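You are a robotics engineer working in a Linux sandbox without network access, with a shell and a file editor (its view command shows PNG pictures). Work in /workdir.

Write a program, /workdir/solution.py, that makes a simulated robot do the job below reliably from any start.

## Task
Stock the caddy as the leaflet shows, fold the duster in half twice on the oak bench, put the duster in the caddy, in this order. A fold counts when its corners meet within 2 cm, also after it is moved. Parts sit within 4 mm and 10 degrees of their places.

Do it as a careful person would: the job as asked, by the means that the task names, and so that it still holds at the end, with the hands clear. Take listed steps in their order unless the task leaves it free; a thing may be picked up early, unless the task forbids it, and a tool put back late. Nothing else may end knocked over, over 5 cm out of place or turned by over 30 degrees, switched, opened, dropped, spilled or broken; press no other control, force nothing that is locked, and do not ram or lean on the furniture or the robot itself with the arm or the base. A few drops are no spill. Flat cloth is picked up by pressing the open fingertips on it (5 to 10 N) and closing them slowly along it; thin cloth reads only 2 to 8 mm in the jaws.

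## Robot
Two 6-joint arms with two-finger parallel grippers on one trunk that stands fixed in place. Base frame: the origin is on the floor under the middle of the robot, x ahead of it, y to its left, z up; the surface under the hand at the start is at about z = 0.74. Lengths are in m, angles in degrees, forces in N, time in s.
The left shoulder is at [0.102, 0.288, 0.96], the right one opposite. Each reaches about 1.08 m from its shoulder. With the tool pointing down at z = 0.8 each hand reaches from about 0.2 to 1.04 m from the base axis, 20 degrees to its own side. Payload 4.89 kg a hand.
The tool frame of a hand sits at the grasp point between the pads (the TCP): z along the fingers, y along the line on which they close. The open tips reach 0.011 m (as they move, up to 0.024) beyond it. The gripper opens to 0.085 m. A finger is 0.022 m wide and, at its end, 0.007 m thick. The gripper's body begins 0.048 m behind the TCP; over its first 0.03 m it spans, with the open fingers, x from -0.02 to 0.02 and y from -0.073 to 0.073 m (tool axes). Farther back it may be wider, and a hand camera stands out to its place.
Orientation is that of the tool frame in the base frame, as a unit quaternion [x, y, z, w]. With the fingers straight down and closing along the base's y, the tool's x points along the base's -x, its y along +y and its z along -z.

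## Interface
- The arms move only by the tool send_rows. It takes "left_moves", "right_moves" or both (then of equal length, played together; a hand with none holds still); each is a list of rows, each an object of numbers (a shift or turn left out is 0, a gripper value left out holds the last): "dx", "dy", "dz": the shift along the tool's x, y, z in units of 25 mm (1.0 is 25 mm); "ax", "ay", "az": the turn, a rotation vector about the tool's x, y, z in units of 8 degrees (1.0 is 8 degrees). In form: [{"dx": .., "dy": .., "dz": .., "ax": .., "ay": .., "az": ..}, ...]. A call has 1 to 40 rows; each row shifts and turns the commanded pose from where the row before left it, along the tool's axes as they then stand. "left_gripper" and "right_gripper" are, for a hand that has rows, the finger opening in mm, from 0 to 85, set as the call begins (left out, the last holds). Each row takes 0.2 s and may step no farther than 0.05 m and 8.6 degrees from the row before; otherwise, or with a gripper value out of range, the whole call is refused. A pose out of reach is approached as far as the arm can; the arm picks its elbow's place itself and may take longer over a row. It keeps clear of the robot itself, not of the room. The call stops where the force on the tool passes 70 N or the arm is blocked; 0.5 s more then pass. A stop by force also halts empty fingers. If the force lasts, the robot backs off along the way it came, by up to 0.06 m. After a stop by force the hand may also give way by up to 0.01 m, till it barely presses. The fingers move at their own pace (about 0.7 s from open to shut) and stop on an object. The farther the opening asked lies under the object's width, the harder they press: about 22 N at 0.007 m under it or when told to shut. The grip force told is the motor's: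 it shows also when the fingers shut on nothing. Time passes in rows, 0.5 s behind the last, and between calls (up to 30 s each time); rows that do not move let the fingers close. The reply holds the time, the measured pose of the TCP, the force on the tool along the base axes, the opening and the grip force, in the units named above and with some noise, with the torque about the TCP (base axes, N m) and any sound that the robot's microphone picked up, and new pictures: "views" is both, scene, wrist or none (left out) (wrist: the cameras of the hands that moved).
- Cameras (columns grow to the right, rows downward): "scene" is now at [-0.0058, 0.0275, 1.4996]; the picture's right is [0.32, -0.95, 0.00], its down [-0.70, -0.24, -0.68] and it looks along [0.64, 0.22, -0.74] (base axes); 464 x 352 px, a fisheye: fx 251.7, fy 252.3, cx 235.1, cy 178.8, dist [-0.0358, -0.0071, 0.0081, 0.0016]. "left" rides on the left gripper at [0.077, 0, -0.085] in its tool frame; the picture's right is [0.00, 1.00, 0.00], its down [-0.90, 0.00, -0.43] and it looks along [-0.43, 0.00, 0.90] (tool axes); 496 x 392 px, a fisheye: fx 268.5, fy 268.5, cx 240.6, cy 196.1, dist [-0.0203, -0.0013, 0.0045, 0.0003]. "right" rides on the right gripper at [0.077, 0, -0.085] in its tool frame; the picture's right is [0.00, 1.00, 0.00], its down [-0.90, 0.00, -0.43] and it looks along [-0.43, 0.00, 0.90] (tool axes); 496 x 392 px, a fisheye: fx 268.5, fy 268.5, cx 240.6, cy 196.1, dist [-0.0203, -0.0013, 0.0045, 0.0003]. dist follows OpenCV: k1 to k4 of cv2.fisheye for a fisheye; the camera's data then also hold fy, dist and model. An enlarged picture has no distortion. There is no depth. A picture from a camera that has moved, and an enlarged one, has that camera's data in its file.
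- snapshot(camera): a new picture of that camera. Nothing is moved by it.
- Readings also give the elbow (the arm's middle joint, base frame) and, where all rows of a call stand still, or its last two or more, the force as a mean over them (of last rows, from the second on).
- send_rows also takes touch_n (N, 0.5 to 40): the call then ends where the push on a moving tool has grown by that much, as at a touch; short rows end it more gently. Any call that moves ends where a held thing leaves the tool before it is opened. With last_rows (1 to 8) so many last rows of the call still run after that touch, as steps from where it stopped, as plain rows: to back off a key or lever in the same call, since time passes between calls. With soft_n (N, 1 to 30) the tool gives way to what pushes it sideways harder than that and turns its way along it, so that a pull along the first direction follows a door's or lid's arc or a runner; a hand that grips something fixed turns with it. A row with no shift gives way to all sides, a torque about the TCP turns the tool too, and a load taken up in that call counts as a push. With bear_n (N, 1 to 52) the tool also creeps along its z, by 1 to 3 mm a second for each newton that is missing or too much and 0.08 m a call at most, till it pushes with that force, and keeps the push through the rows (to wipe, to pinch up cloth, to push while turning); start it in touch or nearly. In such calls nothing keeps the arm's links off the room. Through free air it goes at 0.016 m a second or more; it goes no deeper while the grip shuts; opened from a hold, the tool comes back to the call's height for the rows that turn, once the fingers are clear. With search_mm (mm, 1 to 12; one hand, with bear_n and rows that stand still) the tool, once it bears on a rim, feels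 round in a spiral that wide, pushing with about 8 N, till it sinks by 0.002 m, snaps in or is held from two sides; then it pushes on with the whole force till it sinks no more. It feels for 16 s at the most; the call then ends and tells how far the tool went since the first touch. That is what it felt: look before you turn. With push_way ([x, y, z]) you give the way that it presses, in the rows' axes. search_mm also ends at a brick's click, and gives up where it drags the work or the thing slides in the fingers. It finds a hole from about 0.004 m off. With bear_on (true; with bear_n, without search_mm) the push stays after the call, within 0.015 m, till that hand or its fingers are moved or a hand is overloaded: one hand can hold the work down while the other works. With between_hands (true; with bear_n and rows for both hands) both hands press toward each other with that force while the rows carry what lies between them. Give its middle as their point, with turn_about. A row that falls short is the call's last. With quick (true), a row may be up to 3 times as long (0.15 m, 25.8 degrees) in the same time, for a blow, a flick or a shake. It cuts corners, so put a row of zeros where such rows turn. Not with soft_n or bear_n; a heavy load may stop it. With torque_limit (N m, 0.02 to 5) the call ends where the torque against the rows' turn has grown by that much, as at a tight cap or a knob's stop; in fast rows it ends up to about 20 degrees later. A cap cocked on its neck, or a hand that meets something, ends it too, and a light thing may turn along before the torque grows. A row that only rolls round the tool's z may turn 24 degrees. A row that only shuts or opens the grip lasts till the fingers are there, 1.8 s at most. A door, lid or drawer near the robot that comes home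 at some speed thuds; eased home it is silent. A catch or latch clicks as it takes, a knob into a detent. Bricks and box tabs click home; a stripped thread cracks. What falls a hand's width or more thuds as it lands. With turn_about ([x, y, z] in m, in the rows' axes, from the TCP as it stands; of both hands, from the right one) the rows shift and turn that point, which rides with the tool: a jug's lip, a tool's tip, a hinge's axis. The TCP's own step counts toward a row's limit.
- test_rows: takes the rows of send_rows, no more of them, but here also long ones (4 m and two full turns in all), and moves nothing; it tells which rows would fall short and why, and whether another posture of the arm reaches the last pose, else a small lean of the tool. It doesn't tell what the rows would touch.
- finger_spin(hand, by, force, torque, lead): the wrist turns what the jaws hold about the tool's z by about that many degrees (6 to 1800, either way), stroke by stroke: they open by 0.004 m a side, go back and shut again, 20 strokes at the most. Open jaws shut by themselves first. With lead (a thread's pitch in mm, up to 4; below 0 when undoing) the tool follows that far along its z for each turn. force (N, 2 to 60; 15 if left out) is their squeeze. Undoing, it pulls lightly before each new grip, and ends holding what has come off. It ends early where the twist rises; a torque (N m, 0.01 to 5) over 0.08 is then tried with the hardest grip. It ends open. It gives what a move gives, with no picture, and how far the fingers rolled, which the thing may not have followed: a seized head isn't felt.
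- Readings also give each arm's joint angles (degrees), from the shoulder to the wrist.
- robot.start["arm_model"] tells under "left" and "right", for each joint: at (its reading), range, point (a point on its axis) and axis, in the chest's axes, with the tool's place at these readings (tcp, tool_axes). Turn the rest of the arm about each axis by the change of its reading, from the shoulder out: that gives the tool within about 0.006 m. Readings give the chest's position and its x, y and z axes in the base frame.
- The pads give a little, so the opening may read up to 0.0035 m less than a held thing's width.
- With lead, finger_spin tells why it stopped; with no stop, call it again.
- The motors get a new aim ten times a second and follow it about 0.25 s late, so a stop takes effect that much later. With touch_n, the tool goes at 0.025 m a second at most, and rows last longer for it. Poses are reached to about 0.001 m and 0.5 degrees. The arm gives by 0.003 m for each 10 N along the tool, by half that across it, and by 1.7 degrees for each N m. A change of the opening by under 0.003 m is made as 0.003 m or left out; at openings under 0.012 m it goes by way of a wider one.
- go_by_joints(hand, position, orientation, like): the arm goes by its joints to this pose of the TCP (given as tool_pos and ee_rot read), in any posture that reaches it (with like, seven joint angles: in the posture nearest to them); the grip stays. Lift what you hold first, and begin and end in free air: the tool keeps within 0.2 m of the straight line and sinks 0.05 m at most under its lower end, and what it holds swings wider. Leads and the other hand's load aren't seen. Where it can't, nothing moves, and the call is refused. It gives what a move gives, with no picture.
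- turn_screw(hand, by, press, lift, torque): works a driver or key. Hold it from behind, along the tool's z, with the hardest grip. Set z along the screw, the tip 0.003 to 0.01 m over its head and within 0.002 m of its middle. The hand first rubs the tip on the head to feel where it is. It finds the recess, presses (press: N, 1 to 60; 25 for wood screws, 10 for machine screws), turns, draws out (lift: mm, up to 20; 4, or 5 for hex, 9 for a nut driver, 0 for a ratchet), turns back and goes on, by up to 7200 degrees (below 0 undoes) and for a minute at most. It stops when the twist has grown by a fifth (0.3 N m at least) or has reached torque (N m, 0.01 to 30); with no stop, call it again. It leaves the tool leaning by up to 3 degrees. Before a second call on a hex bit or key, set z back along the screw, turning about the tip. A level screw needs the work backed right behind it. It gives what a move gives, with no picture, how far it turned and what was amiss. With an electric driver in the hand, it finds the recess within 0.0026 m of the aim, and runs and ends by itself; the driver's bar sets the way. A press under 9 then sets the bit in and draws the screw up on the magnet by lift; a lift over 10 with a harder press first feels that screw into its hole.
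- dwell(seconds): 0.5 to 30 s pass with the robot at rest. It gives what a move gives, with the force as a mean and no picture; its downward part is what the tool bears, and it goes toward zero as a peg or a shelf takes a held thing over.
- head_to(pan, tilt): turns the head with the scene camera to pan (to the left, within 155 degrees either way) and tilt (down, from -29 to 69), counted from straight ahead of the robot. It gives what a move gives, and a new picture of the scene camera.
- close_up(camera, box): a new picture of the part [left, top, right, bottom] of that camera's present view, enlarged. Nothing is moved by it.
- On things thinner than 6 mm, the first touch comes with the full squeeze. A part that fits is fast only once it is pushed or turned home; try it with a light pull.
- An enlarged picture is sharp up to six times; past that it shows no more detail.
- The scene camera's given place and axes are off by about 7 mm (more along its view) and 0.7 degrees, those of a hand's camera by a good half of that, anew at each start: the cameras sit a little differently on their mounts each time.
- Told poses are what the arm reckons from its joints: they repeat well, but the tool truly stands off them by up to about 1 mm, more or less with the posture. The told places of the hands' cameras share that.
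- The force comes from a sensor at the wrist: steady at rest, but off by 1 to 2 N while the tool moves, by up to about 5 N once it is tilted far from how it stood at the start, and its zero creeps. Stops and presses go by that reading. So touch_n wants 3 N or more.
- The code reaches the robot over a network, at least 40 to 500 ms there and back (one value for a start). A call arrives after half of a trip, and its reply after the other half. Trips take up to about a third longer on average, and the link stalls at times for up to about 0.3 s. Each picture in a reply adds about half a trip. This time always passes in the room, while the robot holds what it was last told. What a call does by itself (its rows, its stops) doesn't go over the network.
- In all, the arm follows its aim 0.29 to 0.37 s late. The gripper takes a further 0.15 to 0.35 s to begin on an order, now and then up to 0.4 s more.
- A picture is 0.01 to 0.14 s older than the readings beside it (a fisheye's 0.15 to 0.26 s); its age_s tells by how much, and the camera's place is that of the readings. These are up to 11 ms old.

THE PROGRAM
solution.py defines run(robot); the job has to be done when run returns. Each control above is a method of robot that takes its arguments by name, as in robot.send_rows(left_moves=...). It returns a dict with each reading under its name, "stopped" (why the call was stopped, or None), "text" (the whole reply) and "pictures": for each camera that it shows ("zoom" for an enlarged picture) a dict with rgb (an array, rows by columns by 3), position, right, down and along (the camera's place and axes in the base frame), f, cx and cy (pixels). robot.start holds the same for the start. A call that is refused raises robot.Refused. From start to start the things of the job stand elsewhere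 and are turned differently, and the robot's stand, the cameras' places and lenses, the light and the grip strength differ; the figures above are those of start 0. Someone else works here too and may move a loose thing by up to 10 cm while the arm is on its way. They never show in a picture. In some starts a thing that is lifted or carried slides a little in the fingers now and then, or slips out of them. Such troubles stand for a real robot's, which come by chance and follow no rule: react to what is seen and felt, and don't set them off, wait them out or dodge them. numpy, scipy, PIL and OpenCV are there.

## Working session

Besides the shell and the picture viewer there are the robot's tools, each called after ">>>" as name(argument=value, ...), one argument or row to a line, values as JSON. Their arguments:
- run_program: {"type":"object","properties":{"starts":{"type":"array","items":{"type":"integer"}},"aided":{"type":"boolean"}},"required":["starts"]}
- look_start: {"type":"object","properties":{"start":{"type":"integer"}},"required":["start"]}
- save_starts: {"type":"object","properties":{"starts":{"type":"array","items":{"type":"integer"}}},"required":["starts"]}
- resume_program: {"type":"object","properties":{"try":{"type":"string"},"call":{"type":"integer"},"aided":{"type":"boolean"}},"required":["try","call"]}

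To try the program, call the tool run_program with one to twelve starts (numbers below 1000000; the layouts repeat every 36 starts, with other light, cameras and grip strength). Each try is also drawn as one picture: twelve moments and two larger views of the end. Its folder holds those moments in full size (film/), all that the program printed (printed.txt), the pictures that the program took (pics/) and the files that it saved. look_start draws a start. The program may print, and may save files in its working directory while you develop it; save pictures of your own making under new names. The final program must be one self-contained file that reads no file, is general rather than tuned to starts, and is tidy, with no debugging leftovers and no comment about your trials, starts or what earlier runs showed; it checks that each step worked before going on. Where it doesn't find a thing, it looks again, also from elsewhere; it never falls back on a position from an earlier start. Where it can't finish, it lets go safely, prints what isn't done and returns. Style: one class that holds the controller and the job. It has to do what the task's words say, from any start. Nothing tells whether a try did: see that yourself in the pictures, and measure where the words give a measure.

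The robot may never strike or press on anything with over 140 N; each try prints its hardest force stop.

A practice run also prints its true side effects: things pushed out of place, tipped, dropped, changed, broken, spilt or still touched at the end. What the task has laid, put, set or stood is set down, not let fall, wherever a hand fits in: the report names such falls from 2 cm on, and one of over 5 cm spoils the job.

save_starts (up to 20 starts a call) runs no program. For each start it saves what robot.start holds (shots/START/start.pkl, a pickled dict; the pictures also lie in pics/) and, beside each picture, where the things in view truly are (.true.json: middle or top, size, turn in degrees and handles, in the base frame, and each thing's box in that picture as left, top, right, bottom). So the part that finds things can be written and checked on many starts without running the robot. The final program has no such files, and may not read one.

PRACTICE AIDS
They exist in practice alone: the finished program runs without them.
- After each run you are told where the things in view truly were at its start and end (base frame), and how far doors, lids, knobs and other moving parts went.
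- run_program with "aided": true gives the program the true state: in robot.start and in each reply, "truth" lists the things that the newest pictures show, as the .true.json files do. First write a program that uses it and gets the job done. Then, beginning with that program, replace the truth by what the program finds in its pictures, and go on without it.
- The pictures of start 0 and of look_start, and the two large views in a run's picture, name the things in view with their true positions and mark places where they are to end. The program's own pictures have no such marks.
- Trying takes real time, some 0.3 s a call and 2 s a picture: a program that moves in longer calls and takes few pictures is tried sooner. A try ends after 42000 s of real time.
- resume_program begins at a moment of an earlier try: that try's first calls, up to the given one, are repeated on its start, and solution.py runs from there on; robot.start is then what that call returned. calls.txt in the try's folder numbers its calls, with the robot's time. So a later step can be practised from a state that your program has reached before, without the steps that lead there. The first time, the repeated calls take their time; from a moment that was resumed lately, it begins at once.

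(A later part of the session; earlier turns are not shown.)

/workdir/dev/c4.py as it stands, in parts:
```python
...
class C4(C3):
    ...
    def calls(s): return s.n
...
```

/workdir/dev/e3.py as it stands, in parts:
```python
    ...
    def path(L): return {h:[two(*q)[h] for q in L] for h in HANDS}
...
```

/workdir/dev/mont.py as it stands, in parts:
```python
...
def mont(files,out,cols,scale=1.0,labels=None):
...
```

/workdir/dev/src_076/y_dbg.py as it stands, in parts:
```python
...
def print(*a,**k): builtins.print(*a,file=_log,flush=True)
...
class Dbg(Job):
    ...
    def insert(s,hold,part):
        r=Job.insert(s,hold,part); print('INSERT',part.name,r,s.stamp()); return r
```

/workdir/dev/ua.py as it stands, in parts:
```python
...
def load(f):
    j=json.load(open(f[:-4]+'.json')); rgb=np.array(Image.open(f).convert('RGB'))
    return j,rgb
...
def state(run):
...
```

>>> run_program(
  starts=[311,312,313,314,315,316,317,318,319,320,321,323],
)

```text
start 311: the program ran to its end; ended at 2402 s after 1142 calls; force stops 0; side effects: none; picture: runs/077_start311/film.png
truly, at the start (base frame, m): stubby brush middle [0.675, 0.386, 0.786], turned -141.0 degrees; air puffer middle [0.568, 0.428, 0.795], turned 125.0 degrees; cleaner bottle middle [0.656, 0.435, 0.785], turned -86.0 degrees; swab tube middle [0.489, 0.286, 0.783], turned 144.0 degrees; duster middle [0.635, 0.096, 0.761], its own corners [[0.574, 0.032, 0.742], [0.548, 0.137, 0.747], [0.641, 0.07, 0.798], [0.634, 0.023, 0.741]], 20% lying open; oak bench top [0.678, 0.03, 0.74], turned -90.0 degrees; caddy top [0.521, -0.275, 0.746], turned -90.0 degrees; cleaning job board middle [0.566, 0.359, 0.744], turned -88.0 degrees; leaflet middle [0.846, 0.015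, 0.873], turned -87.0 degrees; caddy middle [0.548, -0.275, 0.755], turned -90.0 degrees
truly, at the end (base frame, m): stubby brush middle [0.651, -0.198, 0.791], turned -88.0 degrees; air puffer middle [0.651, -0.251, 0.8], turned -10.0 degrees; cleaner bottle middle [0.651, -0.304, 0.79], turned -105.0 degrees; swab tube middle [0.652, -0.353, 0.788], turned 32.0 degrees; duster middle [0.523, -0.279, 0.75], its own corners [[0.445, -0.352, 0.751], [0.448, -0.354, 0.749], [0.448, -0.354, 0.747], [0.449, -0.346, 0.765]], 27% lying open; oak bench top [0.678, 0.03, 0.74], turned -90.0 degrees; caddy top [0.522, -0.275, 0.746], turned -90.0 degrees; cleaning job board middle [0.566, 0.359, 0.744], turned -88.0 degrees; caddy middle [0.549, -0.275, 0.755], turned -90.0 degrees
truly, parts that move: door lever turns from 0 (shut) to 40 (open) degrees: -0 at the start, -0 to -0 on the way, -0 at the end
Folding anew: the first fold is not neat.
Folding anew: the first fold is not neat.
Done: the caddy is stocked, and the duster lies in it, folded twice.

start 312: the program ran to its end; ended at 2126 s after 1075 calls; force stops 0; side effects: none; picture: runs/077_start312/film.png
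truly, at the start (base frame, m): stubby brush middle [0.498, 0.35, 0.786], turned -149.0 degrees; air puffer middle [0.622, 0.478, 0.795], turned 73.0 degrees; cleaner bottle middle [0.463, 0.451, 0.785], turned 104.0 degrees; swab tube middle [0.419, 0.306, 0.749], turned 174.0 degrees; duster middle [0.534, 0.086, 0.762], its own corners [[0.478, 0.055, 0.741], [0.43, 0.119, 0.742], [0.558, 0.047, 0.795], [0.578, -0.001, 0.741]], 21% lying open; oak bench top [0.678, 0.08, 0.74], turned -90.0 degrees; caddy top [0.521, -0.225, 0.746], turned -90.0 degrees; cleaning job board middle [0.548, 0.415, 0.744], turned -90.0 degrees; caddy middle [0.548, -0.225, 0.755], turned -90.0 degrees; leaflet middle [0.836, 0.104, 0.873], turned -86.0 degrees
truly, at the end (base frame, m): stubby brush middle [0.652, -0.149, 0.791], turned -152.0 degrees; air puffer middle [0.652, -0.201, 0.8], turned 52.0 degrees; cleaner bottle middle [0.652, -0.256, 0.79], turned -22.0 degrees; swab tube middle [0.652, -0.303, 0.788], turned 25.0 degrees; duster middle [0.526, -0.226, 0.751], its own corners [[0.453, -0.305, 0.75], [0.462, -0.301, 0.762], [0.447, -0.302, 0.753], [0.459, -0.302, 0.751]], 26% lying open; oak bench top [0.678, 0.08, 0.74], turned -90.0 degrees; caddy top [0.523, -0.225, 0.746], turned -90.0 degrees; cleaning job board middle [0.548, 0.415, 0.744], turned -90.0 degrees
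truly, parts that move: door lever turns from 0 (shut) to 40 (open) degrees: -0 at the start, -0 to -0 on the way, -0 at the end
Folding anew: the first fold is not neat.
Done: the caddy is stocked, and the duster lies in it, folded twice.

start 313: the program ran to its end; ended at 1244 s after 661 calls; force stops 0; side effects: none; picture: runs/077_start313/film.png
truly, at the start (base frame, m): stubby brush middle [0.43, 0.426, 0.786], turned -49.0 degrees; air puffer middle [0.631, 0.433, 0.795], turned -120.0 degrees; cleaner bottle middle [0.709, 0.369, 0.754], turned 90.0 degrees; swab tube middle [0.524, 0.334, 0.783], turned 135.0 degrees; duster middle [0.596, 0.051, 0.76], its own corners [[0.546, 0.005, 0.741], [0.502, 0.093, 0.746], [0.607, 0.019, 0.792], [0.653, -0.025, 0.741]], 19% lying open; oak bench top [0.678, 0.03, 0.74], turned -90.0 degrees; caddy top [0.521, -0.275, 0.746], turned -90.0 degrees; leaflet middle [0.825, 0.05, 0.873], turned -95.0 degrees; caddy middle [0.548, -0.275, 0.755], turned -90.0 degrees; cleaning job board middle [0.548, 0.365, 0.744], turned -90.0 degrees; door lever middle [1.022, 0.661, 1.021], turned to -0.0 degrees (shut 0.0, open 40.0)
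truly, at the end (base frame, m): stubby brush middle [0.65, -0.199, 0.791], turned -70.0 degrees; air puffer middle [0.65, -0.251, 0.8], turned 109.0 degrees; cleaner bottle middle [0.65, -0.304, 0.79], turned 165.0 degrees; swab tube middle [0.651, -0.353, 0.788], turned 6.0 degrees; duster middle [0.523, -0.275, 0.75], its own corners [[0.446, -0.35, 0.755], [0.447, -0.351, 0.747], [0.45, -0.348, 0.755], [0.447, -0.346, 0.755]], 27% lying open; oak bench top [0.678, 0.03, 0.74], turned -90.0 degrees; caddy top [0.521, -0.275, 0.746], turned -90.0 degrees; cleaning job board middle [0.548, 0.365, 0.744], turned -90.0 degrees; caddy middle [0.548, -0.275, 0.755], turned -90.0 degrees
truly, parts that move: door lever turns from 0 (shut) to 40 (open) degrees: -0 at the start, -0 to -0 on the way, -0 at the end
Done: the caddy is stocked, and the duster lies in it, folded twice.

start 314: the program ran to its end; ended at 1162 s after 611 calls; force stops 0; side effects: none; picture: runs/077_start314/film.png
truly, at the start (base frame, m): stubby brush middle [0.443, 0.408, 0.786], turned -9.0 degrees; air puffer middle [0.617, 0.301, 0.795], turned 4.0 degrees; cleaner bottle middle [0.547, 0.363, 0.785], turned 150.0 degrees; swab tube middle [0.456, 0.255, 0.749], turned -180.0 degrees; duster middle [0.671, 0.085, 0.76], its own corners [[0.612, 0.067, 0.741], [0.573, 0.132, 0.741], [0.669, 0.057, 0.788], [0.69, 0.01, 0.741]], 21% lying open; oak bench top [0.678, 0.03, 0.74], turned -90.0 degrees; caddy top [0.521, -0.275, 0.746], turned -90.0 degrees; cleaning job board middle [0.548, 0.365, 0.744], turned -90.0 degrees; caddy middle [0.548, -0.275, 0.755], turned -90.0 degrees; leaflet middle [0.855, 0.11, 0.873], turned -82.0 degrees
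truly, at the end (base frame, m): stubby brush middle [0.651, -0.202, 0.791], turned -30.0 degrees; air puffer middle [0.65, -0.254, 0.8], turned -122.0 degrees; cleaner bottle middle [0.649, -0.307, 0.79], turned -63.0 degrees; swab tube middle [0.649, -0.356, 0.788], turned -168.0 degrees; duster middle [0.519, -0.275, 0.751], its own corners [[0.439, -0.34, 0.747], [0.443, -0.356, 0.747], [0.441, -0.354, 0.75], [0.46, -0.353, 0.762]], 26% lying open; oak bench top [0.678, 0.03, 0.74], turned -90.0 degrees; caddy top [0.521, -0.276, 0.746], turned -90.0 degrees; cleaning job board middle [0.548, 0.365, 0.744], turned -90.0 degrees; caddy middle [0.548, -0.277, 0.755], turned -90.0 degrees
Done: the caddy is stocked, and the duster lies in it, folded twice.

start 315: the program ran to its end; ended at 1912 s after 825 calls; force stops 0; side effects: none; picture: runs/077_start315/film.png
truly, at the start (base frame, m): stubby brush middle [0.504, 0.294, 0.752], turned -81.0 degrees; air puffer middle [0.66, 0.433, 0.795], turned -175.0 degrees; cleaner bottle middle [0.551, 0.423, 0.785], turned -169.0 degrees; swab tube middle [0.648, 0.38, 0.783], turned -95.0 degrees; duster middle [0.694, 0.063, 0.76], its own corners [[0.633, 0.028, 0.741], [0.594, 0.104, 0.741], [0.71, 0.025, 0.783], [0.744, -0.017, 0.741]], 21% lying open; oak bench top [0.778, 0.03, 0.74], turned -90.0 degrees; caddy top [0.621, -0.275, 0.746], turned -90.0 degrees; caddy middle [0.648, -0.275, 0.755], turned -90.0 degrees; cleaning job board middle [0.673, 0.365, 0.744], turned -90.0 degrees
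truly, at the end (base frame, m): stubby brush middle [0.75, -0.201, 0.791], turned -150.0 degrees; air puffer middle [0.75, -0.253, 0.8], turned 14.0 degrees; cleaner bottle middle [0.751, -0.306, 0.79], turned -179.0 degrees; swab tube middle [0.75, -0.356, 0.788], turned 137.0 degrees; duster middle [0.62, -0.282, 0.75], its own corners [[0.545, -0.354, 0.757], [0.546, -0.355, 0.748], [0.542, -0.355, 0.752], [0.543, -0.35, 0.753]], 26% lying open; oak bench top [0.778, 0.03, 0.74], turned -90.0 degrees; caddy top [0.621, -0.276, 0.746], turned -90.0 degrees; cleaning job board middle [0.673, 0.365, 0.744], turned -90.0 degrees
Folding anew: the first fold is not neat.
Done: the caddy is stocked, and the duster lies in it, folded twice.

start 316: the program ran to its end; ended at 1185 s after 607 calls; force stops 0; side effects: none; picture: runs/077_start316/film.png
truly, at the start (base frame, m): stubby brush middle [0.746, 0.36, 0.786], turned 17.0 degrees; air puffer middle [0.711, 0.418, 0.795], turned -136.0 degrees; cleaner bottle middle [0.681, 0.345, 0.785], turned -47.0 degrees; swab tube middle [0.624, 0.305, 0.749], turned -1.0 degrees; duster middle [0.762, 0.114, 0.763], its own corners [[0.724, 0.079, 0.741], [0.682, 0.161, 0.741], [0.757, 0.072, 0.782], [0.803, 0.04, 0.741]], 17% lying open; oak bench top [0.778, 0.08, 0.74], turned -90.0 degrees; caddy top [0.621, -0.225, 0.746], turned -90.0 degrees; caddy middle [0.648, -0.225, 0.755], turned -90.0 degrees; cleaning job board middle [0.638, 0.414, 0.744], turned -90.0 degrees; leaflet middle [0.902, 0.083, 0.873], turned -87.0 degrees
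truly, at the end (base frame, m): stubby brush middle [0.749, -0.147, 0.791], turned 44.0 degrees; air puffer middle [0.749, -0.199, 0.8], turned -165.0 degrees; cleaner bottle middle [0.75, -0.253, 0.79], turned -160.0 degrees; swab tube middle [0.75, -0.301, 0.788], turned 38.0 degrees; duster middle [0.62, -0.231, 0.75], its own corners [[0.55, -0.309, 0.756], [0.549, -0.307, 0.747], [0.546, -0.307, 0.749], [0.546, -0.308, 0.754]], 26% lying open; oak bench top [0.778, 0.08, 0.74], turned -90.0 degrees; caddy top [0.621, -0.224, 0.746], turned -90.0 degrees; cleaning job board middle [0.638, 0.414, 0.744], turned -91.0 degrees
Done: the caddy is stocked, and the duster lies in it, folded twice.

start 317: the program ran to its end; ended at 1143 s after 608 calls; force stops 0; side effects: none; picture: runs/077_start317/film.png
truly, at the start (base frame, m): stubby brush middle [0.583, 0.379, 0.786], turned 156.0 degrees; air puffer middle [0.782, 0.244, 0.761], turned -90.0 degrees; cleaner bottle middle [0.602, 0.266, 0.785], turned 21.0 degrees; swab tube middle [0.551, 0.253, 0.783], turned 69.0 degrees; duster middle [0.705, 0.013, 0.762], its own corners [[0.653, -0.024, 0.741], [0.608, 0.062, 0.741], [0.708, -0.027, 0.787], [0.738, -0.062, 0.742]], 20% lying open; caddy top [0.571, -0.325, 0.746], turned -90.0 degrees; cleaning job board middle [0.598, 0.315, 0.744], turned -90.0 degrees; caddy middle [0.598, -0.325, 0.755], turned -90.0 degrees; leaflet middle [0.866, -0.021, 0.873], turned -91.0 degrees
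truly, at the end (base frame, m): stubby brush middle [0.701, -0.248, 0.791], turned 23.0 degrees; air puffer middle [0.7, -0.3, 0.8], turned -146.0 degrees; cleaner bottle middle [0.701, -0.356, 0.79], turned 20.0 degrees; swab tube middle [0.701, -0.403, 0.788], turned -27.0 degrees; duster middle [0.572, -0.327, 0.75], its own corners [[0.496, -0.402, 0.752], [0.498, -0.4, 0.759], [0.498, -0.399, 0.76], [0.501, -0.403, 0.747]], 27% lying open; oak bench top [0.728, -0.02, 0.74], turned -90.0 degrees; caddy top [0.571, -0.325, 0.746], turned -90.0 degrees; cleaning job board middle [0.598, 0.315, 0.744], turned -90.0 degrees; caddy middle [0.598, -0.325, 0.755], turned -90.0 degrees
truly, parts that move: door lever turns from 0 (shut) to 40 (open) degrees: -0 at the start, -0 to -0 on the way, -0 at the end
Done: the caddy is stocked, and the duster lies in it, folded twice.

start 318: the program ran to its end; ended at 989 s after 542 calls; force stops 0; side effects: none; picture: runs/077_start318/film.png
truly, at the start (base frame, m): stubby brush middle [0.428, 0.379, 0.786], turned -46.0 degrees; air puffer middle [0.624, 0.477, 0.795], turned 162.0 degrees; cleaner bottle middle [0.554, 0.369, 0.785], turned 150.0 degrees; swab tube middle [0.449, 0.488, 0.783], turned -84.0 degrees; duster middle [0.586, 0.073, 0.765], its own corners [[0.539, 0.035, 0.741], [0.49, 0.108, 0.743], [0.593, 0.055, 0.799], [0.655, -0.02, 0.747]], 20% lying open; oak bench top [0.678, 0.08, 0.74], turned -90.0 degrees; caddy top [0.521, -0.225, 0.746], turned -90.0 degrees; cleaning job board middle [0.548, 0.415, 0.744], turned -90.0 degrees; caddy middle [0.548, -0.225, 0.755], turned -90.0 degrees; leaflet middle [0.852, 0.146, 0.873], turned -90.0 degrees
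truly, at the end (base frame, m): stubby brush middle [0.651, -0.151, 0.791], turned -55.0 degrees; air puffer middle [0.65, -0.202, 0.8], turned 131.0 degrees; cleaner bottle middle [0.651, -0.257, 0.79], turned 26.0 degrees; swab tube middle [0.651, -0.304, 0.788], turned -107.0 degrees; duster middle [0.521, -0.23, 0.75], its own corners [[0.446, -0.302, 0.76], [0.444, -0.299, 0.758], [0.45, -0.308, 0.751], [0.449, -0.307, 0.747]], 27% lying open; oak bench top [0.678, 0.08, 0.74], turned -90.0 degrees; caddy top [0.522, -0.226, 0.746], turned -90.0 degrees; cleaning job board middle [0.548, 0.415, 0.744], turned -90.0 degrees
truly, parts that move: door lever turns from 0 (shut) to 40 (open) degrees: -0 at the start, -0 to -0 on the way, -0 at the end
Done: the caddy is stocked, and the duster lies in it, folded twice.

start 319: the program ran to its end; ended at 1737 s after 955 calls; force stops 0; side effects: none; picture: runs/077_start319/film.png
truly, at the start (base frame, m): stubby brush middle [0.67, 0.382, 0.786], turned 106.0 degrees; air puffer middle [0.665, 0.313, 0.795], turned -156.0 degrees; cleaner bottle middle [0.556, 0.328, 0.785], turned 146.0 degrees; swab tube middle [0.502, 0.426, 0.783], turned -99.0 degrees; duster middle [0.619, 0.086, 0.759], its own corners [[0.558, 0.061, 0.741], [0.521, 0.137, 0.741], [0.638, 0.044, 0.786], [0.68, -0.006, 0.752]], 21% lying open; oak bench top [0.678, 0.03, 0.74], turned -90.0 degrees; caddy top [0.521, -0.275, 0.746], turned -90.0 degrees; cleaning job board middle [0.548, 0.365, 0.744], turned -90.0 degrees; caddy middle [0.548, -0.275, 0.755], turned -90.0 degrees; leaflet middle [0.819, 0.007, 0.873], turned -96.0 degrees
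truly, at the end (base frame, m): stubby brush middle [0.652, -0.199, 0.791], turned 43.0 degrees; air puffer middle [0.652, -0.251, 0.8], turned 76.0 degrees; cleaner bottle middle [0.652, -0.305, 0.79], turned -66.0 degrees; swab tube middle [0.651, -0.353, 0.788], turned 126.0 degrees; duster middle [0.522, -0.277, 0.75], its own corners [[0.444, -0.345, 0.762], [0.453, -0.346, 0.763], [0.444, -0.353, 0.749], [0.45, -0.352, 0.759]], 27% lying open; oak bench top [0.678, 0.03, 0.74], turned -90.0 degrees; caddy top [0.522, -0.274, 0.746], turned -90.0 degrees; cleaning job board middle [0.548, 0.365, 0.744], turned -90.0 degrees; caddy middle [0.549, -0.274, 0.755], turned -90.0 degrees
truly, parts that move: door lever turns from 0 (shut) to 40 (open) degrees: -0 at the start, -0 to -0 on the way, -0 at the end
Folding anew: the right jaws read 3.2 mm on 4 layers.
Done: the caddy is stocked, and the duster lies in it, folded twice.

start 320: the program ran to its end; ended at 1658 s after 809 calls; force stops 0; side effects: none; picture: runs/077_start320/film.png
truly, at the start (base frame, m): stubby brush middle [0.759, 0.378, 0.752], turned -108.0 degrees; air puffer middle [0.475, 0.509, 0.795], turned -154.0 degrees; cleaner bottle middle [0.507, 0.423, 0.785], turned -124.0 degrees; swab tube middle [0.581, 0.51, 0.783], turned -35.0 degrees; duster middle [0.645, 0.172, 0.759], its own corners [[0.595, 0.13, 0.741], [0.547, 0.207, 0.742], [0.634, 0.152, 0.78], [0.736, 0.114, 0.748]], 20% lying open; oak bench top [0.728, 0.13, 0.74], turned -90.0 degrees; caddy top [0.571, -0.175, 0.746], turned -90.0 degrees; cleaning job board middle [0.598, 0.465, 0.744], turned -90.0 degrees; caddy middle [0.598, -0.175, 0.755], turned -90.0 degrees
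truly, at the end (base frame, m): stubby brush middle [0.701, -0.1, 0.791], turned -66.0 degrees; air puffer middle [0.701, -0.152, 0.8], turned -150.0 degrees; cleaner bottle middle [0.702, -0.205, 0.79], turned 113.0 degrees; swab tube middle [0.701, -0.253, 0.788], turned -175.0 degrees; duster middle [0.574, -0.18, 0.75], its own corners [[0.501, -0.256, 0.762], [0.503, -0.252, 0.747], [0.495, -0.253, 0.748], [0.496, -0.252, 0.756]], 26% lying open; oak bench top [0.728, 0.13, 0.74], turned -90.0 degrees; caddy top [0.572, -0.176, 0.746], turned -90.0 degrees; cleaning job board middle [0.598, 0.465, 0.744], turned -90.0 degrees
truly, parts that move: door lever turns from 0 (shut) to 40 (open) degrees: -0 at the start, -0 to -0 on the way, -0 at the end
Folding anew: the first fold is not neat.
Done: the caddy is stocked, and the duster lies in it, folded twice.

start 321: the program ran to its end; ended at 1586 s after 852 calls; force stops 0; side effects: none; picture: runs/077_start321/film.png
truly, at the start (base frame, m): stubby brush middle [0.589, 0.396, 0.786], turned 54.0 degrees; air puffer middle [0.441, 0.32, 0.795], turned -110.0 degrees; cleaner bottle middle [0.619, 0.285, 0.785], turned 160.0 degrees; swab tube middle [0.51, 0.387, 0.783], turned -91.0 degrees; duster middle [0.644, 0.099, 0.762], its own corners [[0.591, 0.085, 0.748], [0.562, 0.159, 0.741], [0.637, 0.084, 0.784], [0.677, 0.015, 0.741]], 20% lying open; oak bench top [0.678, 0.03, 0.74], turned -90.0 degrees; caddy top [0.521, -0.275, 0.746], turned -90.0 degrees; leaflet middle [0.806, 0.028, 0.873], turned -92.0 degrees; cleaning job board middle [0.547, 0.354, 0.744], turned -87.0 degrees; caddy middle [0.548, -0.275, 0.755], turned -90.0 degrees; door lever middle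 [1.022, 0.661, 1.021], turned to -0.0 degrees (shut 0.0, open 40.0)
truly, at the end (base frame, m): stubby brush middle [0.649, -0.2, 0.791], turned 33.0 degrees; air puffer middle [0.648, -0.251, 0.8], turned 159.0 degrees; cleaner bottle middle [0.649, -0.306, 0.79], turned 163.0 degrees; swab tube middle [0.649, -0.353, 0.788], turned 129.0 degrees; duster middle [0.518, -0.279, 0.75], its own corners [[0.441, -0.355, 0.747], [0.45, -0.35, 0.764], [0.446, -0.354, 0.755], [0.444, -0.355, 0.75]], 26% lying open; oak bench top [0.678, 0.03, 0.74], turned -90.0 degrees; caddy top [0.52, -0.276, 0.746], turned -90.0 degrees; cleaning job board middle [0.547, 0.354, 0.744], turned -87.0 degrees; caddy middle [0.547, -0.276, 0.755], turned -90.0 degrees
truly, parts that move: door lever turns from 0 (shut) to 40 (open) degrees: -0 at the start, -0 to -0 on the way, -0 at the end
Folding anew: the first fold is not neat.
Done: the caddy is stocked, and the duster lies in it, folded twice.

start 323: the program ran to its end; ended at 1399 s after 798 calls; force stops 0; side effects: none; picture: runs/077_start323/film.png
truly, at the start (base frame, m): stubby brush middle [0.579, 0.375, 0.786], turned -170.0 degrees; air puffer middle [0.518, 0.221, 0.761], turned -175.0 degrees; cleaner bottle middle [0.546, 0.325, 0.785], turned 121.0 degrees; swab tube middle [0.423, 0.413, 0.783], turned 36.0 degrees; duster middle [0.589, 0.041, 0.761], its own corners [[0.536, 0.006, 0.741], [0.49, 0.078, 0.748], [0.599, 0.012, 0.79], [0.641, -0.037, 0.741]], 20% lying open; oak bench top [0.678, 0.03, 0.74], turned -90.0 degrees; caddy top [0.521, -0.275, 0.746], turned -90.0 degrees; cleaning job board middle [0.541, 0.365, 0.744], turned -90.0 degrees; caddy middle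 [0.548, -0.275, 0.755], turned -90.0 degrees; door lever middle [1.022, 0.661, 1.021], turned to -0.0 degrees (shut 0.0, open 40.0); leaflet middle [0.841, 0.149, 0.873], turned -86.0 degrees
truly, at the end (base frame, m): stubby brush middle [0.652, -0.198, 0.791], turned -92.0 degrees; air puffer middle [0.652, -0.251, 0.8], turned 133.0 degrees; cleaner bottle middle [0.651, -0.304, 0.79], turned 115.0 degrees; swab tube middle [0.651, -0.353, 0.788], turned -101.0 degrees; duster middle [0.527, -0.277, 0.75], its own corners [[0.458, -0.353, 0.747], [0.459, -0.355, 0.755], [0.447, -0.355, 0.752], [0.459, -0.354, 0.748]], 27% lying open; oak bench top [0.678, 0.03, 0.74], turned -90.0 degrees; caddy top [0.522, -0.274, 0.746], turned -90.0 degrees; cleaning job board middle [0.541, 0.365, 0.744], turned -90.0 degrees; caddy middle [0.549, -0.274, 0.755], turned -90.0 degrees
truly, parts that move: door lever turns from 0 (shut) to 40 (open) degrees: -0 at the start, -0 to -0 on the way, -0 at the end
Done: the caddy is stocked, and the duster lies in it, folded twice.
```

```bash
cd /workdir; cmp solution.py dev/solution_077.py && echo same; cat > /tmp/ev.py <<'EOF'
import numpy as np, itertools
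C={311:[[0.445,-0.352,0.751],[0.448,-0.354,0.749],[0.448,-0.354,0.747],[0.449,-0.346,0.765]],
312:[[0.453,-0.305,0.75],[0.462,-0.301,0.762],[0.447,-0.302,0.753],[0.459,-0.302,0.751]],
313:[[0.446,-0.35,0.755],[0.447,-0.351,0.747],[0.45,-0.348,0.755],[0.447,-0.346,0.755]],
314:[[0.439,-0.34,0.747],[0.443,-0.356,0.747],[0.441,-0.354,0.75],[0.46,-0.353,0.762]],
315:[[0.545,-0.354,0.757],[0.546,-0.355,0.748],[0.542,-0.355,0.752],[0.543,-0.35,0.753]],
316:[[0.55,-0.309,0.756],[0.549,-0.307,0.747],[0.546,-0.307,0.749],[0.546,-0.308,0.754]],
317:[[0.496,-0.402,0.752],[0.498,-0.4,0.759],[0.498,-0.399,0.76],[0.501,-0.403,0.747]],
318:[[0.446,-0.302,0.76],[0.444,-0.299,0.758],[0.45,-0.308,0.751],[0.449,-0.307,0.747]],
319:[[0.444,-0.345,0.762],[0.453,-0.346,0.763],[0.444,-0.353,0.749],[0.45,-0.352,0.759]],
320:[[0.501,-0.256,0.762],[0.503,-0.252,0.747],[0.495,-0.253,0.748],[0.496,-0.252,0.756]],
321:[[0.441,-0.355,0.747],[0.45,-0.35,0.764],[0.446,-0.354,0.755],[0.444,-0.355,0.75]],
323:[[0.458,-0.353,0.747],[0.459,-0.355,0.755],[0.447,-0.355,0.752],[0.459,-0.354,0.748]]}
for s,c in C.items():
    c=np.array(c); d={p:np.linalg.norm(c[p[0]]-c[p[1]])*1000 for p in itertools.combinations(range(4),2)}
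    d2={p:np.linalg.norm((c[p[0]]-c[p[1]])[:2])*1000 for p in d}
    print(s,'max3D %.1f'%max(d.values()),'max2D %.1f'%max(d2.values()),{k:round(v) for k,v in d.items()})
EOF
python /tmp/ev.py; python dev/ua6.py 077_start311 077_start312 077_start313 077_start314 077_start315 077_start316 077_start317 077_start318 077_start319 077_start320 077_start321 077_start323
```

```text
same
311 max3D 19.7 max2D 8.1 {(0, 1): 4, (0, 2): 5, (0, 3): 16, (1, 2): 2, (1, 3): 18, (2, 3): 20}
312 max3D 17.5 max2D 15.0 {(0, 1): 16, (0, 2): 7, (0, 3): 7, (1, 2): 18, (1, 3): 11, (2, 3): 12}
313 max3D 9.4 max2D 5.0 {(0, 1): 8, (0, 2): 4, (0, 3): 4, (1, 2): 9, (1, 3): 9, (2, 3): 4}
314 max3D 28.9 max2D 24.7 {(0, 1): 16, (0, 2): 14, (0, 3): 29, (1, 2): 4, (1, 3): 23, (2, 3): 22}
315 max3D 9.1 max2D 5.8 {(0, 1): 9, (0, 2): 6, (0, 3): 6, (1, 2): 6, (1, 3): 8, (2, 3): 5}
316 max3D 9.3 max2D 4.5 {(0, 1): 9, (0, 2): 8, (0, 3): 5, (1, 2): 4, (1, 3): 8, (2, 3): 5}
317 max3D 13.9 max2D 5.1 {(0, 1): 8, (0, 2): 9, (0, 3): 7, (1, 2): 1, (1, 3): 13, (2, 3): 14}
318 max3D 14.5 max2D 10.8 {(0, 1): 4, (0, 2): 12, (0, 3): 14, (1, 2): 13, (1, 3): 14, (2, 3): 4}
319 max3D 18.1 max2D 11.4 {(0, 1): 9, (0, 2): 15, (0, 3): 10, (1, 2): 18, (1, 3): 8, (2, 3): 12}
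320 max3D 15.7 max2D 8.1 {(0, 1): 16, (0, 2): 16, (0, 3): 9, (1, 2): 8, (1, 3): 11, (2, 3): 8}
321 max3D 19.9 max2D 10.3 {(0, 1): 20, (0, 2): 9, (0, 3): 4, (1, 2): 11, (1, 3): 16, (2, 3): 5}
323 max3D 12.7 max2D 12.0 {(0, 1): 8, (0, 2): 12, (0, 3): 2, (1, 2): 12, (1, 3): 7, (2, 3): 13}
311 1093 bench h 14.2 [160 162 157 158] stray 4.0 [1 4 2 2]
311 1138 well  h 14.6 [156 134 159 135] stray 2.5 [0 1 1 2]
312 1026 bench h 15.1 [157 164 160 159] stray 3.0 [1 2 1 1]
312 1071 well  h 14.6 [157 139 159 137] stray 2.3 [1 2 0 2]
313 612 bench h 4.2 [161 160 159 159] stray 4.4 [6 2 3 1]
313 657 well  h 2.5 [160 139 159 134] stray 1.8 [0 0 3 1]
314 562 bench h 10.1 [159 161 159 155] stray 3.5 [1 4 3 1]
314 607 well  h 15.6 [156 139 159 129] stray 3.3 [1 1 4 2]
315 780 bench h 4.4 [160 161 160 159] stray 1.8 [2 1 2 2]
315 821 well  h 10.7 [160 138 159 139] stray 1.8 [1 0 2 2]
316 558 bench h 10.9 [158 160 162 160] stray 1.8 [1 1 3 2]
316 603 well  h 11.3 [159 142 161 133] stray 2.0 [0 1 3 2]
317 566 bench h 14.0 [155 160 161 159] stray 2.0 [1 1 3 3]
317 604 well  h 12.3 [156 138 160 136] stray 1.9 [1 1 2 2]
318 500 bench h 12.2 [159 165 160 159] stray 2.1 [1 3 2 2]
318 538 well  h 12.2 [158 142 159 138] stray 1.7 [1 1 2 1]
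319 579 bench h 9.2 [162 163 156 158] stray 4.4 [1 5 3 2]
319 897 bench h 16.9 [161 160 158 156] stray 2.9 [2 5 3 2]
319 942 well  h 17.5 [159 132 158 131] stray 2.9 [1 0 2 2]
319 951 well  h 17.3 [159 133 158 131] stray 3.1 [0 1 2 2]
320 766 bench h 11.9 [158 161 161 159] stray 2.2 [1 0 3 2]
320 805 well  h 15.6 [159 141 160 140] stray 2.2 [1 1 3 2]
321 810 bench h 17.1 [156 156 159 158] stray 1.9 [1 1 0 2]
321 848 well  h 16.1 [155 132 161 129] stray 1.7 [1 0 2 2]
323 749 bench h -3.2 [157 161 160 160] stray 3.0 [0 0 1 1]
323 794 well  h 5.4 [155 143 161 136] stray 2.2 [1 0 2 1]
```

```bash
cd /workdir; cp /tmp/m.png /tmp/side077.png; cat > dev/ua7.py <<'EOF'
# last N zoom pictures of a try
import sys; A=sys.argv[1:]; sys.argv=sys.argv[:1]; __name__='x'
exec(open('/workdir/dev/ua.py').read())
sys.path.insert(0,'/workdir/dev'); from mont import mont
m=state(A[0]); a,b=int(A[1]),int(A[2]); idx=list(range(len(m.P)))[a:b or None]
ims=[]
for i in idx:
    r=load(m.P[i])[1]; k=400/max(r.shape[:2]); r=cv2.resize(r,None,fx=k,fy=k); z=np.zeros((400,400,3),np.uint8); z[:r.shape[0],:r.shape[1]]=r[:400,:400]; ims.append(z)
mont(ims,'/tmp/m.png',4,0.9,[f'{i} c{m.calls[i]}' for i in idx])
EOF
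python dev/ua7.py 077_start314 -17 -1
```

```text
(no output)
```

View /tmp/m.png

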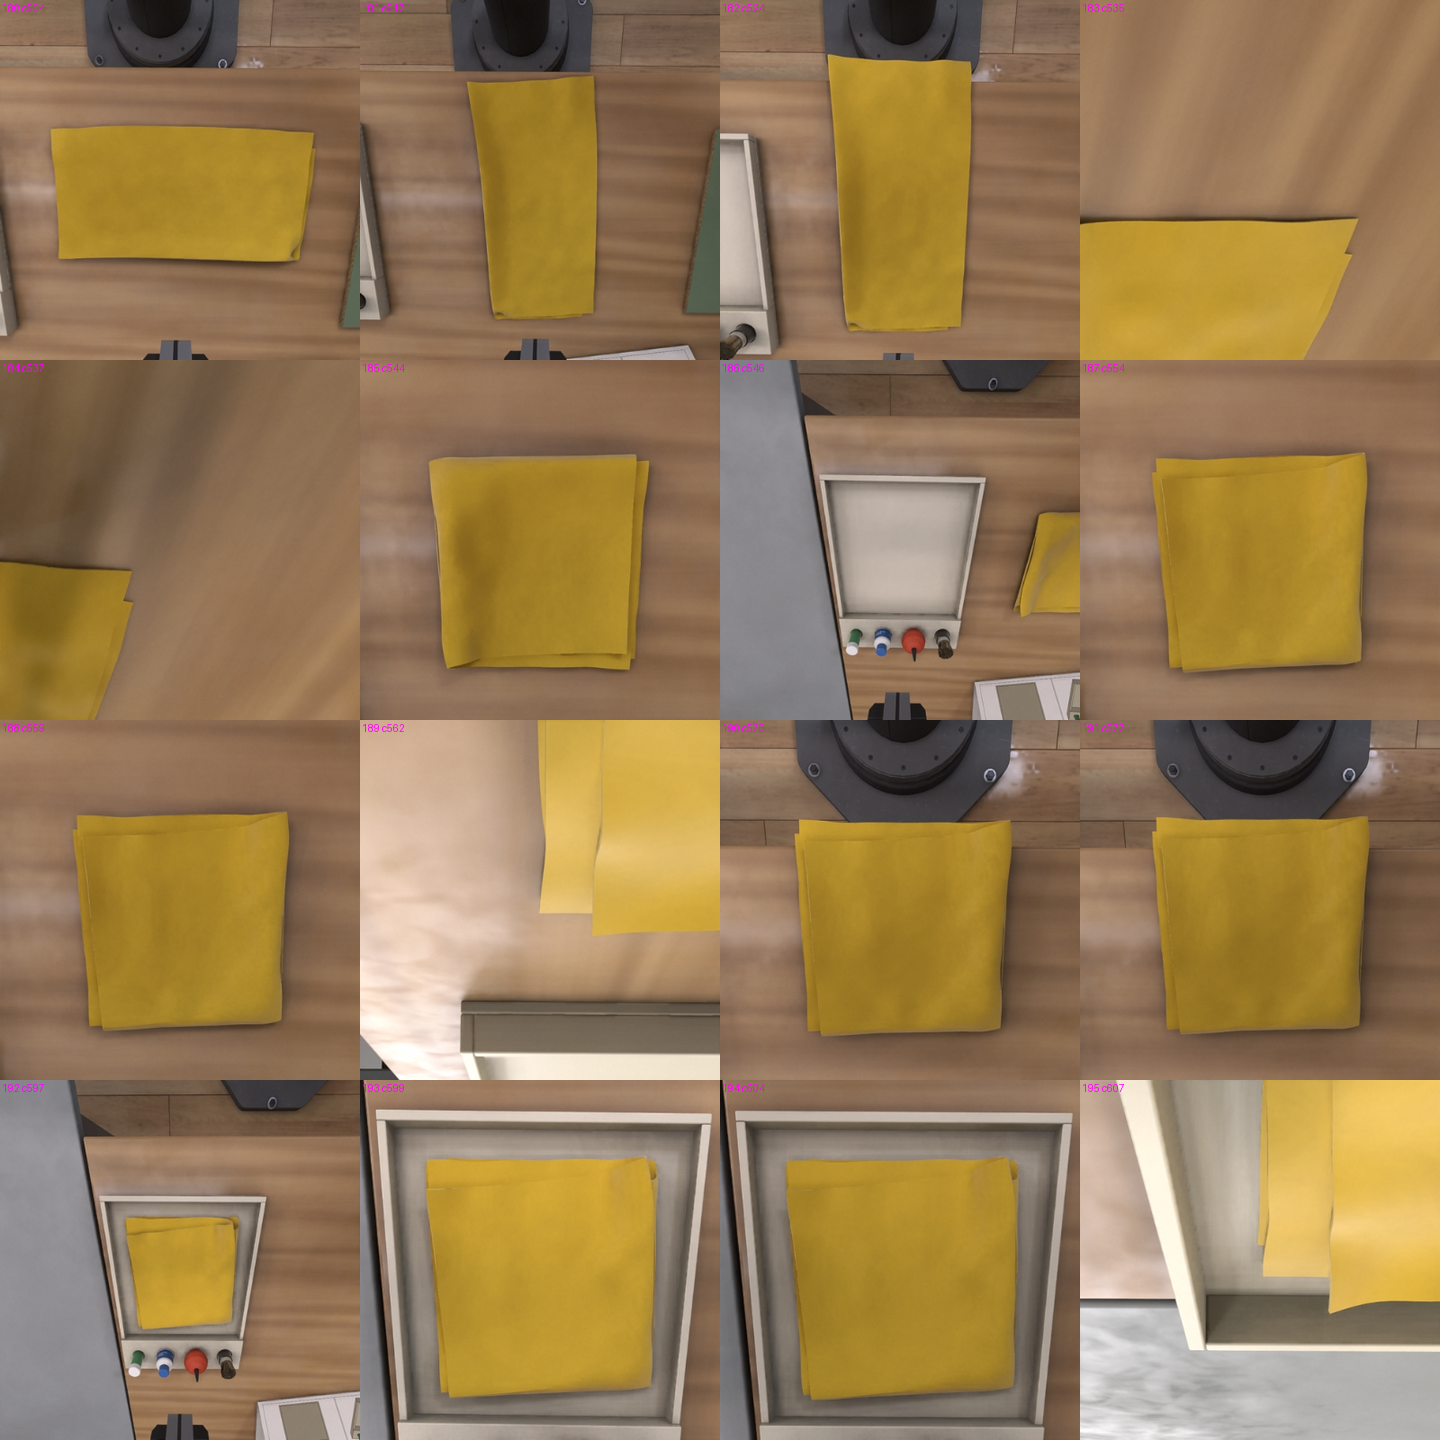

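View /tmp/side077.png

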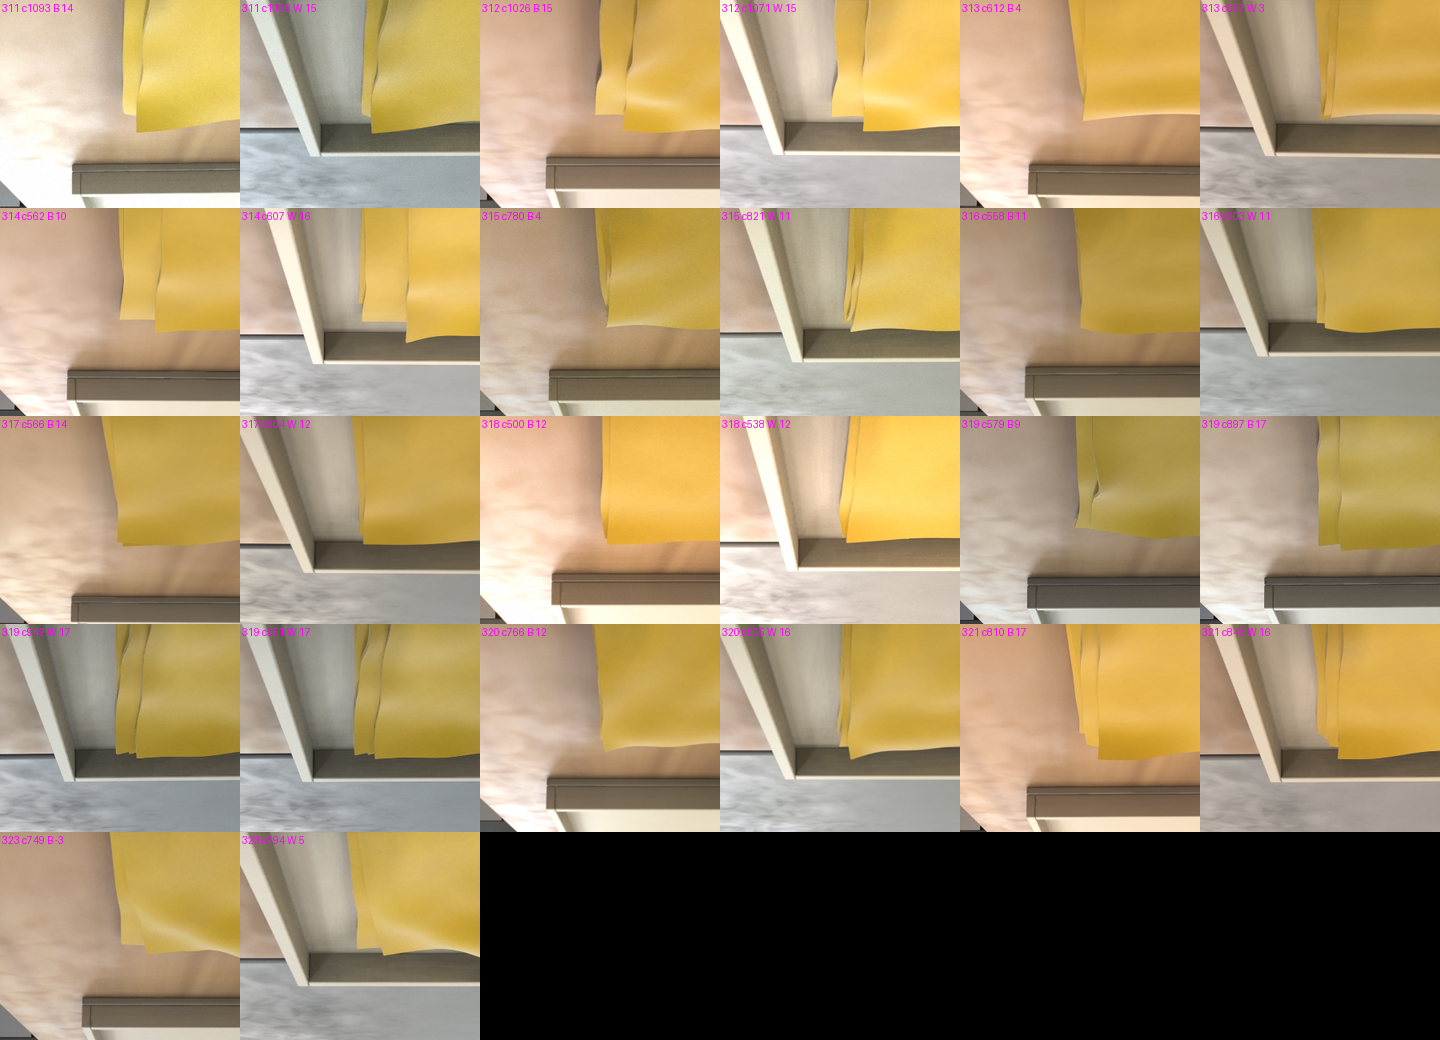

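```bash
cd /workdir; cat dev/lay.py | head -30; python dev/lay.py 073 2>&1 | tail -30 | cut -c1-220
```

```text
"""per-layer corner offsets (u toward open end, v toward open side, z) relative to the bottom corner, at F1/F2/turned/ST/END"""
import sys,glob,re,ast,numpy as np
def arr(l,key): return np.array(ast.literal_eval(re.search(key+r' (\[\[.*?\]\])',l).group(1)))
def recs(runs):
  for run in runs:
    for d in sorted(glob.glob('/workdir/runs/'+run+'*')):
        try: L=open(d+'/log.txt').read().split('\n')
        except FileNotFoundError: continue
        R=None
        for i,l in enumerate(L):
            if l.startswith('SHEET') and 'TRUE' in L[i+1]: sh=(l,L[i+1])
            if l.startswith('JAWS') and R is not None: R.setdefault('jaws',[]).append(ast.literal_eval(l.split('open ')[1]))
            if l.startswith('MEASURE') and 'TRUE' in L[i+1]:
                tag=l.split()[1]; C=arr(L[i+1],'TRUE'); Q=arr(l,'rel')
                q=dict(C=C,Q=Q,w=int(L[i+1].split()[-1]),edges=np.array(ast.literal_eval(re.search(r'edges (\[.*?\])',l).group(1))),stray=float(re.search(r'stray (\S+)',l).group(1)),gaps=np.array(ast.literal_eval(re.search(r'gaps (\[.*?\])',l).group(1))))
                if tag=='first_fold':
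                    if R: yield R
                    S=arr(sh[1],'TRUE'); SQ=arr(sh[0],'rel'); ids=[int(np.argmin(np.linalg.norm(S[:,:2]-c,axis=1))) for c in SQ]  # NL NR FR FL
                    R=dict(name=d.split('/')[-1],order=[ids[3],ids[0],ids[1],ids[2]],S=S[ids],SQ=SQ,sw=int(sh[1].split()[-1]),sgaps=np.array(ast.literal_eval(re.search(r'gaps (\[.*?\])',sh[0]).group(1))),sedges=np.array(ast.literal_eval(re.search(r'edges (\[.*?\])',sh[0]).group(1))),sstray=float(re.search(r'stray (\S+)',sh[0]).group(1)),F1=q)
                elif R is not None:
                    key={'second_fold':'F2','stow':'ST','debug':'END'}.get(tag) or (('T2' if 'F2' in R else 'T1') if tag=='turn_round' else ('J2' if 'F2' in R else 'J1'))
                    R[key]=q
        if R: yield R
def offs(R,key):
    C=R[key]['C'][R['order']]; s=1 if key=='F2' else -1
    return np.c_[s*(C[:,:2]-C[0,:2]),C[:,2]-C[0,2]][1:]
def maxd(C): return np.linalg.norm(C[:,None]-C,axis=-1).max()
if __name__=='__main__':
    A={k:[] for k in('F2','END')}
    for R in recs(sys.argv[1:]):
073276 F1 L  -1, -3, 1 R   0, -2, 1 | F2   6  -2,  1, 1   1, -2, 2  -2, -3, 5 | END   8   3, -1, 1   2, -4, 5  -2, -4, 6
073277 F1 L   0,-10,12 R   2,  2, 2 | F2  17  -7,  2, 4   1, -2, 6  -2, -5,16 | END  18  -3,  1, 2   2, -3, 4  -2, -6,17
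073279 F1 L   1,  0, 4 R  -9,  9, 8 | F2  16  -1, -3, 3   2, -6, 5   4,-11,11 | END  12  -1, -1, 3  -0, -5, 6  -1, -6,10
073280 F1 L  -1, -1, 1 R  -2,  4, 0 | F2  14  -2,  2, 1   8, -1,10   5, -2,12 | END  15   1, -0, 2   3, -4,13  -0, -4,14
073281 F1 L  -2, -4, 2 R  -2, -4, 2 | F2  12  -5,  3, 4   7,  0, 5  -1, -1, 8 | END  10  -1,  1, 2   8, -2, 3   2, -2, 9
073282 F1 L  -5, -2, 2 R  -3,  0, 8 | F2  14  -2,  4, 1   9,  0, 0   1, -1,11 | END  11  -0,  1, 1   4, -3, 3  -3, -4,10
073283 F1 L   0, -6, 2 R  -2, -1, 1 | F2  15  -5,  1, 2   8, -3, 4   3, -6,12 | END  14  -2, -1, 2   5, -3, 6  -1, -6,13
073284 F1 L   1,  0, 2 R   2, 12, 2 | F2  11  -2, -1, 2  -6, -3, 8  -2, -3,10 | END  13  -0, -1, 3  -6, -4, 9  -6, -1,11
073285 F1 L  -1,  5, 0 R  -9, 10,11 | F2  17   4,  3, 1   5, -1, 3   5, -8,14 | END  17   6,  3, 1   6, -3, 3   3, -8,13
073286 F1 L   2,  0, 4 R  -4,  3, 1 | F2  15  -1, -1, 2   7, -3,10   5, -5,13
073286 F1 L   0,-10,11 R   0, -5, 3 | F2  14  -6,  0, 5   8, -2, 4  -1, -4,11
073286 F1 L   0,  1, 2 R   0,  8, 9 | F2  12   0,  2, 2   6, -5, 3   6, -4,10
073287 F1 L  -4, -5,-2 R  -1, -4, 2 | F2  12  -5,  3,-1   3, -1, 4  -7, -4, 8 | END  11  -2,  1, 1  -0, -3, 3  -7, -5, 7
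F2 13 mean [[-2.6, 1.2, 2.1], [4.5, -2.2, 4.9], [1.1, -4.4, 10.8]] sd [[2.8, 1.9, 1.5], [4.1, 1.7, 2.8], [3.8, 2.7, 2.7]]
END 10 mean [[0.1, 0.3, 1.8], [2.4, -3.4, 5.5], [-1.7, -4.6, 11.0]] sd [[2.5, 1.3, 0.7], [3.7, 0.8, 3.1], [3.0, 2.0, 3.2]]
```

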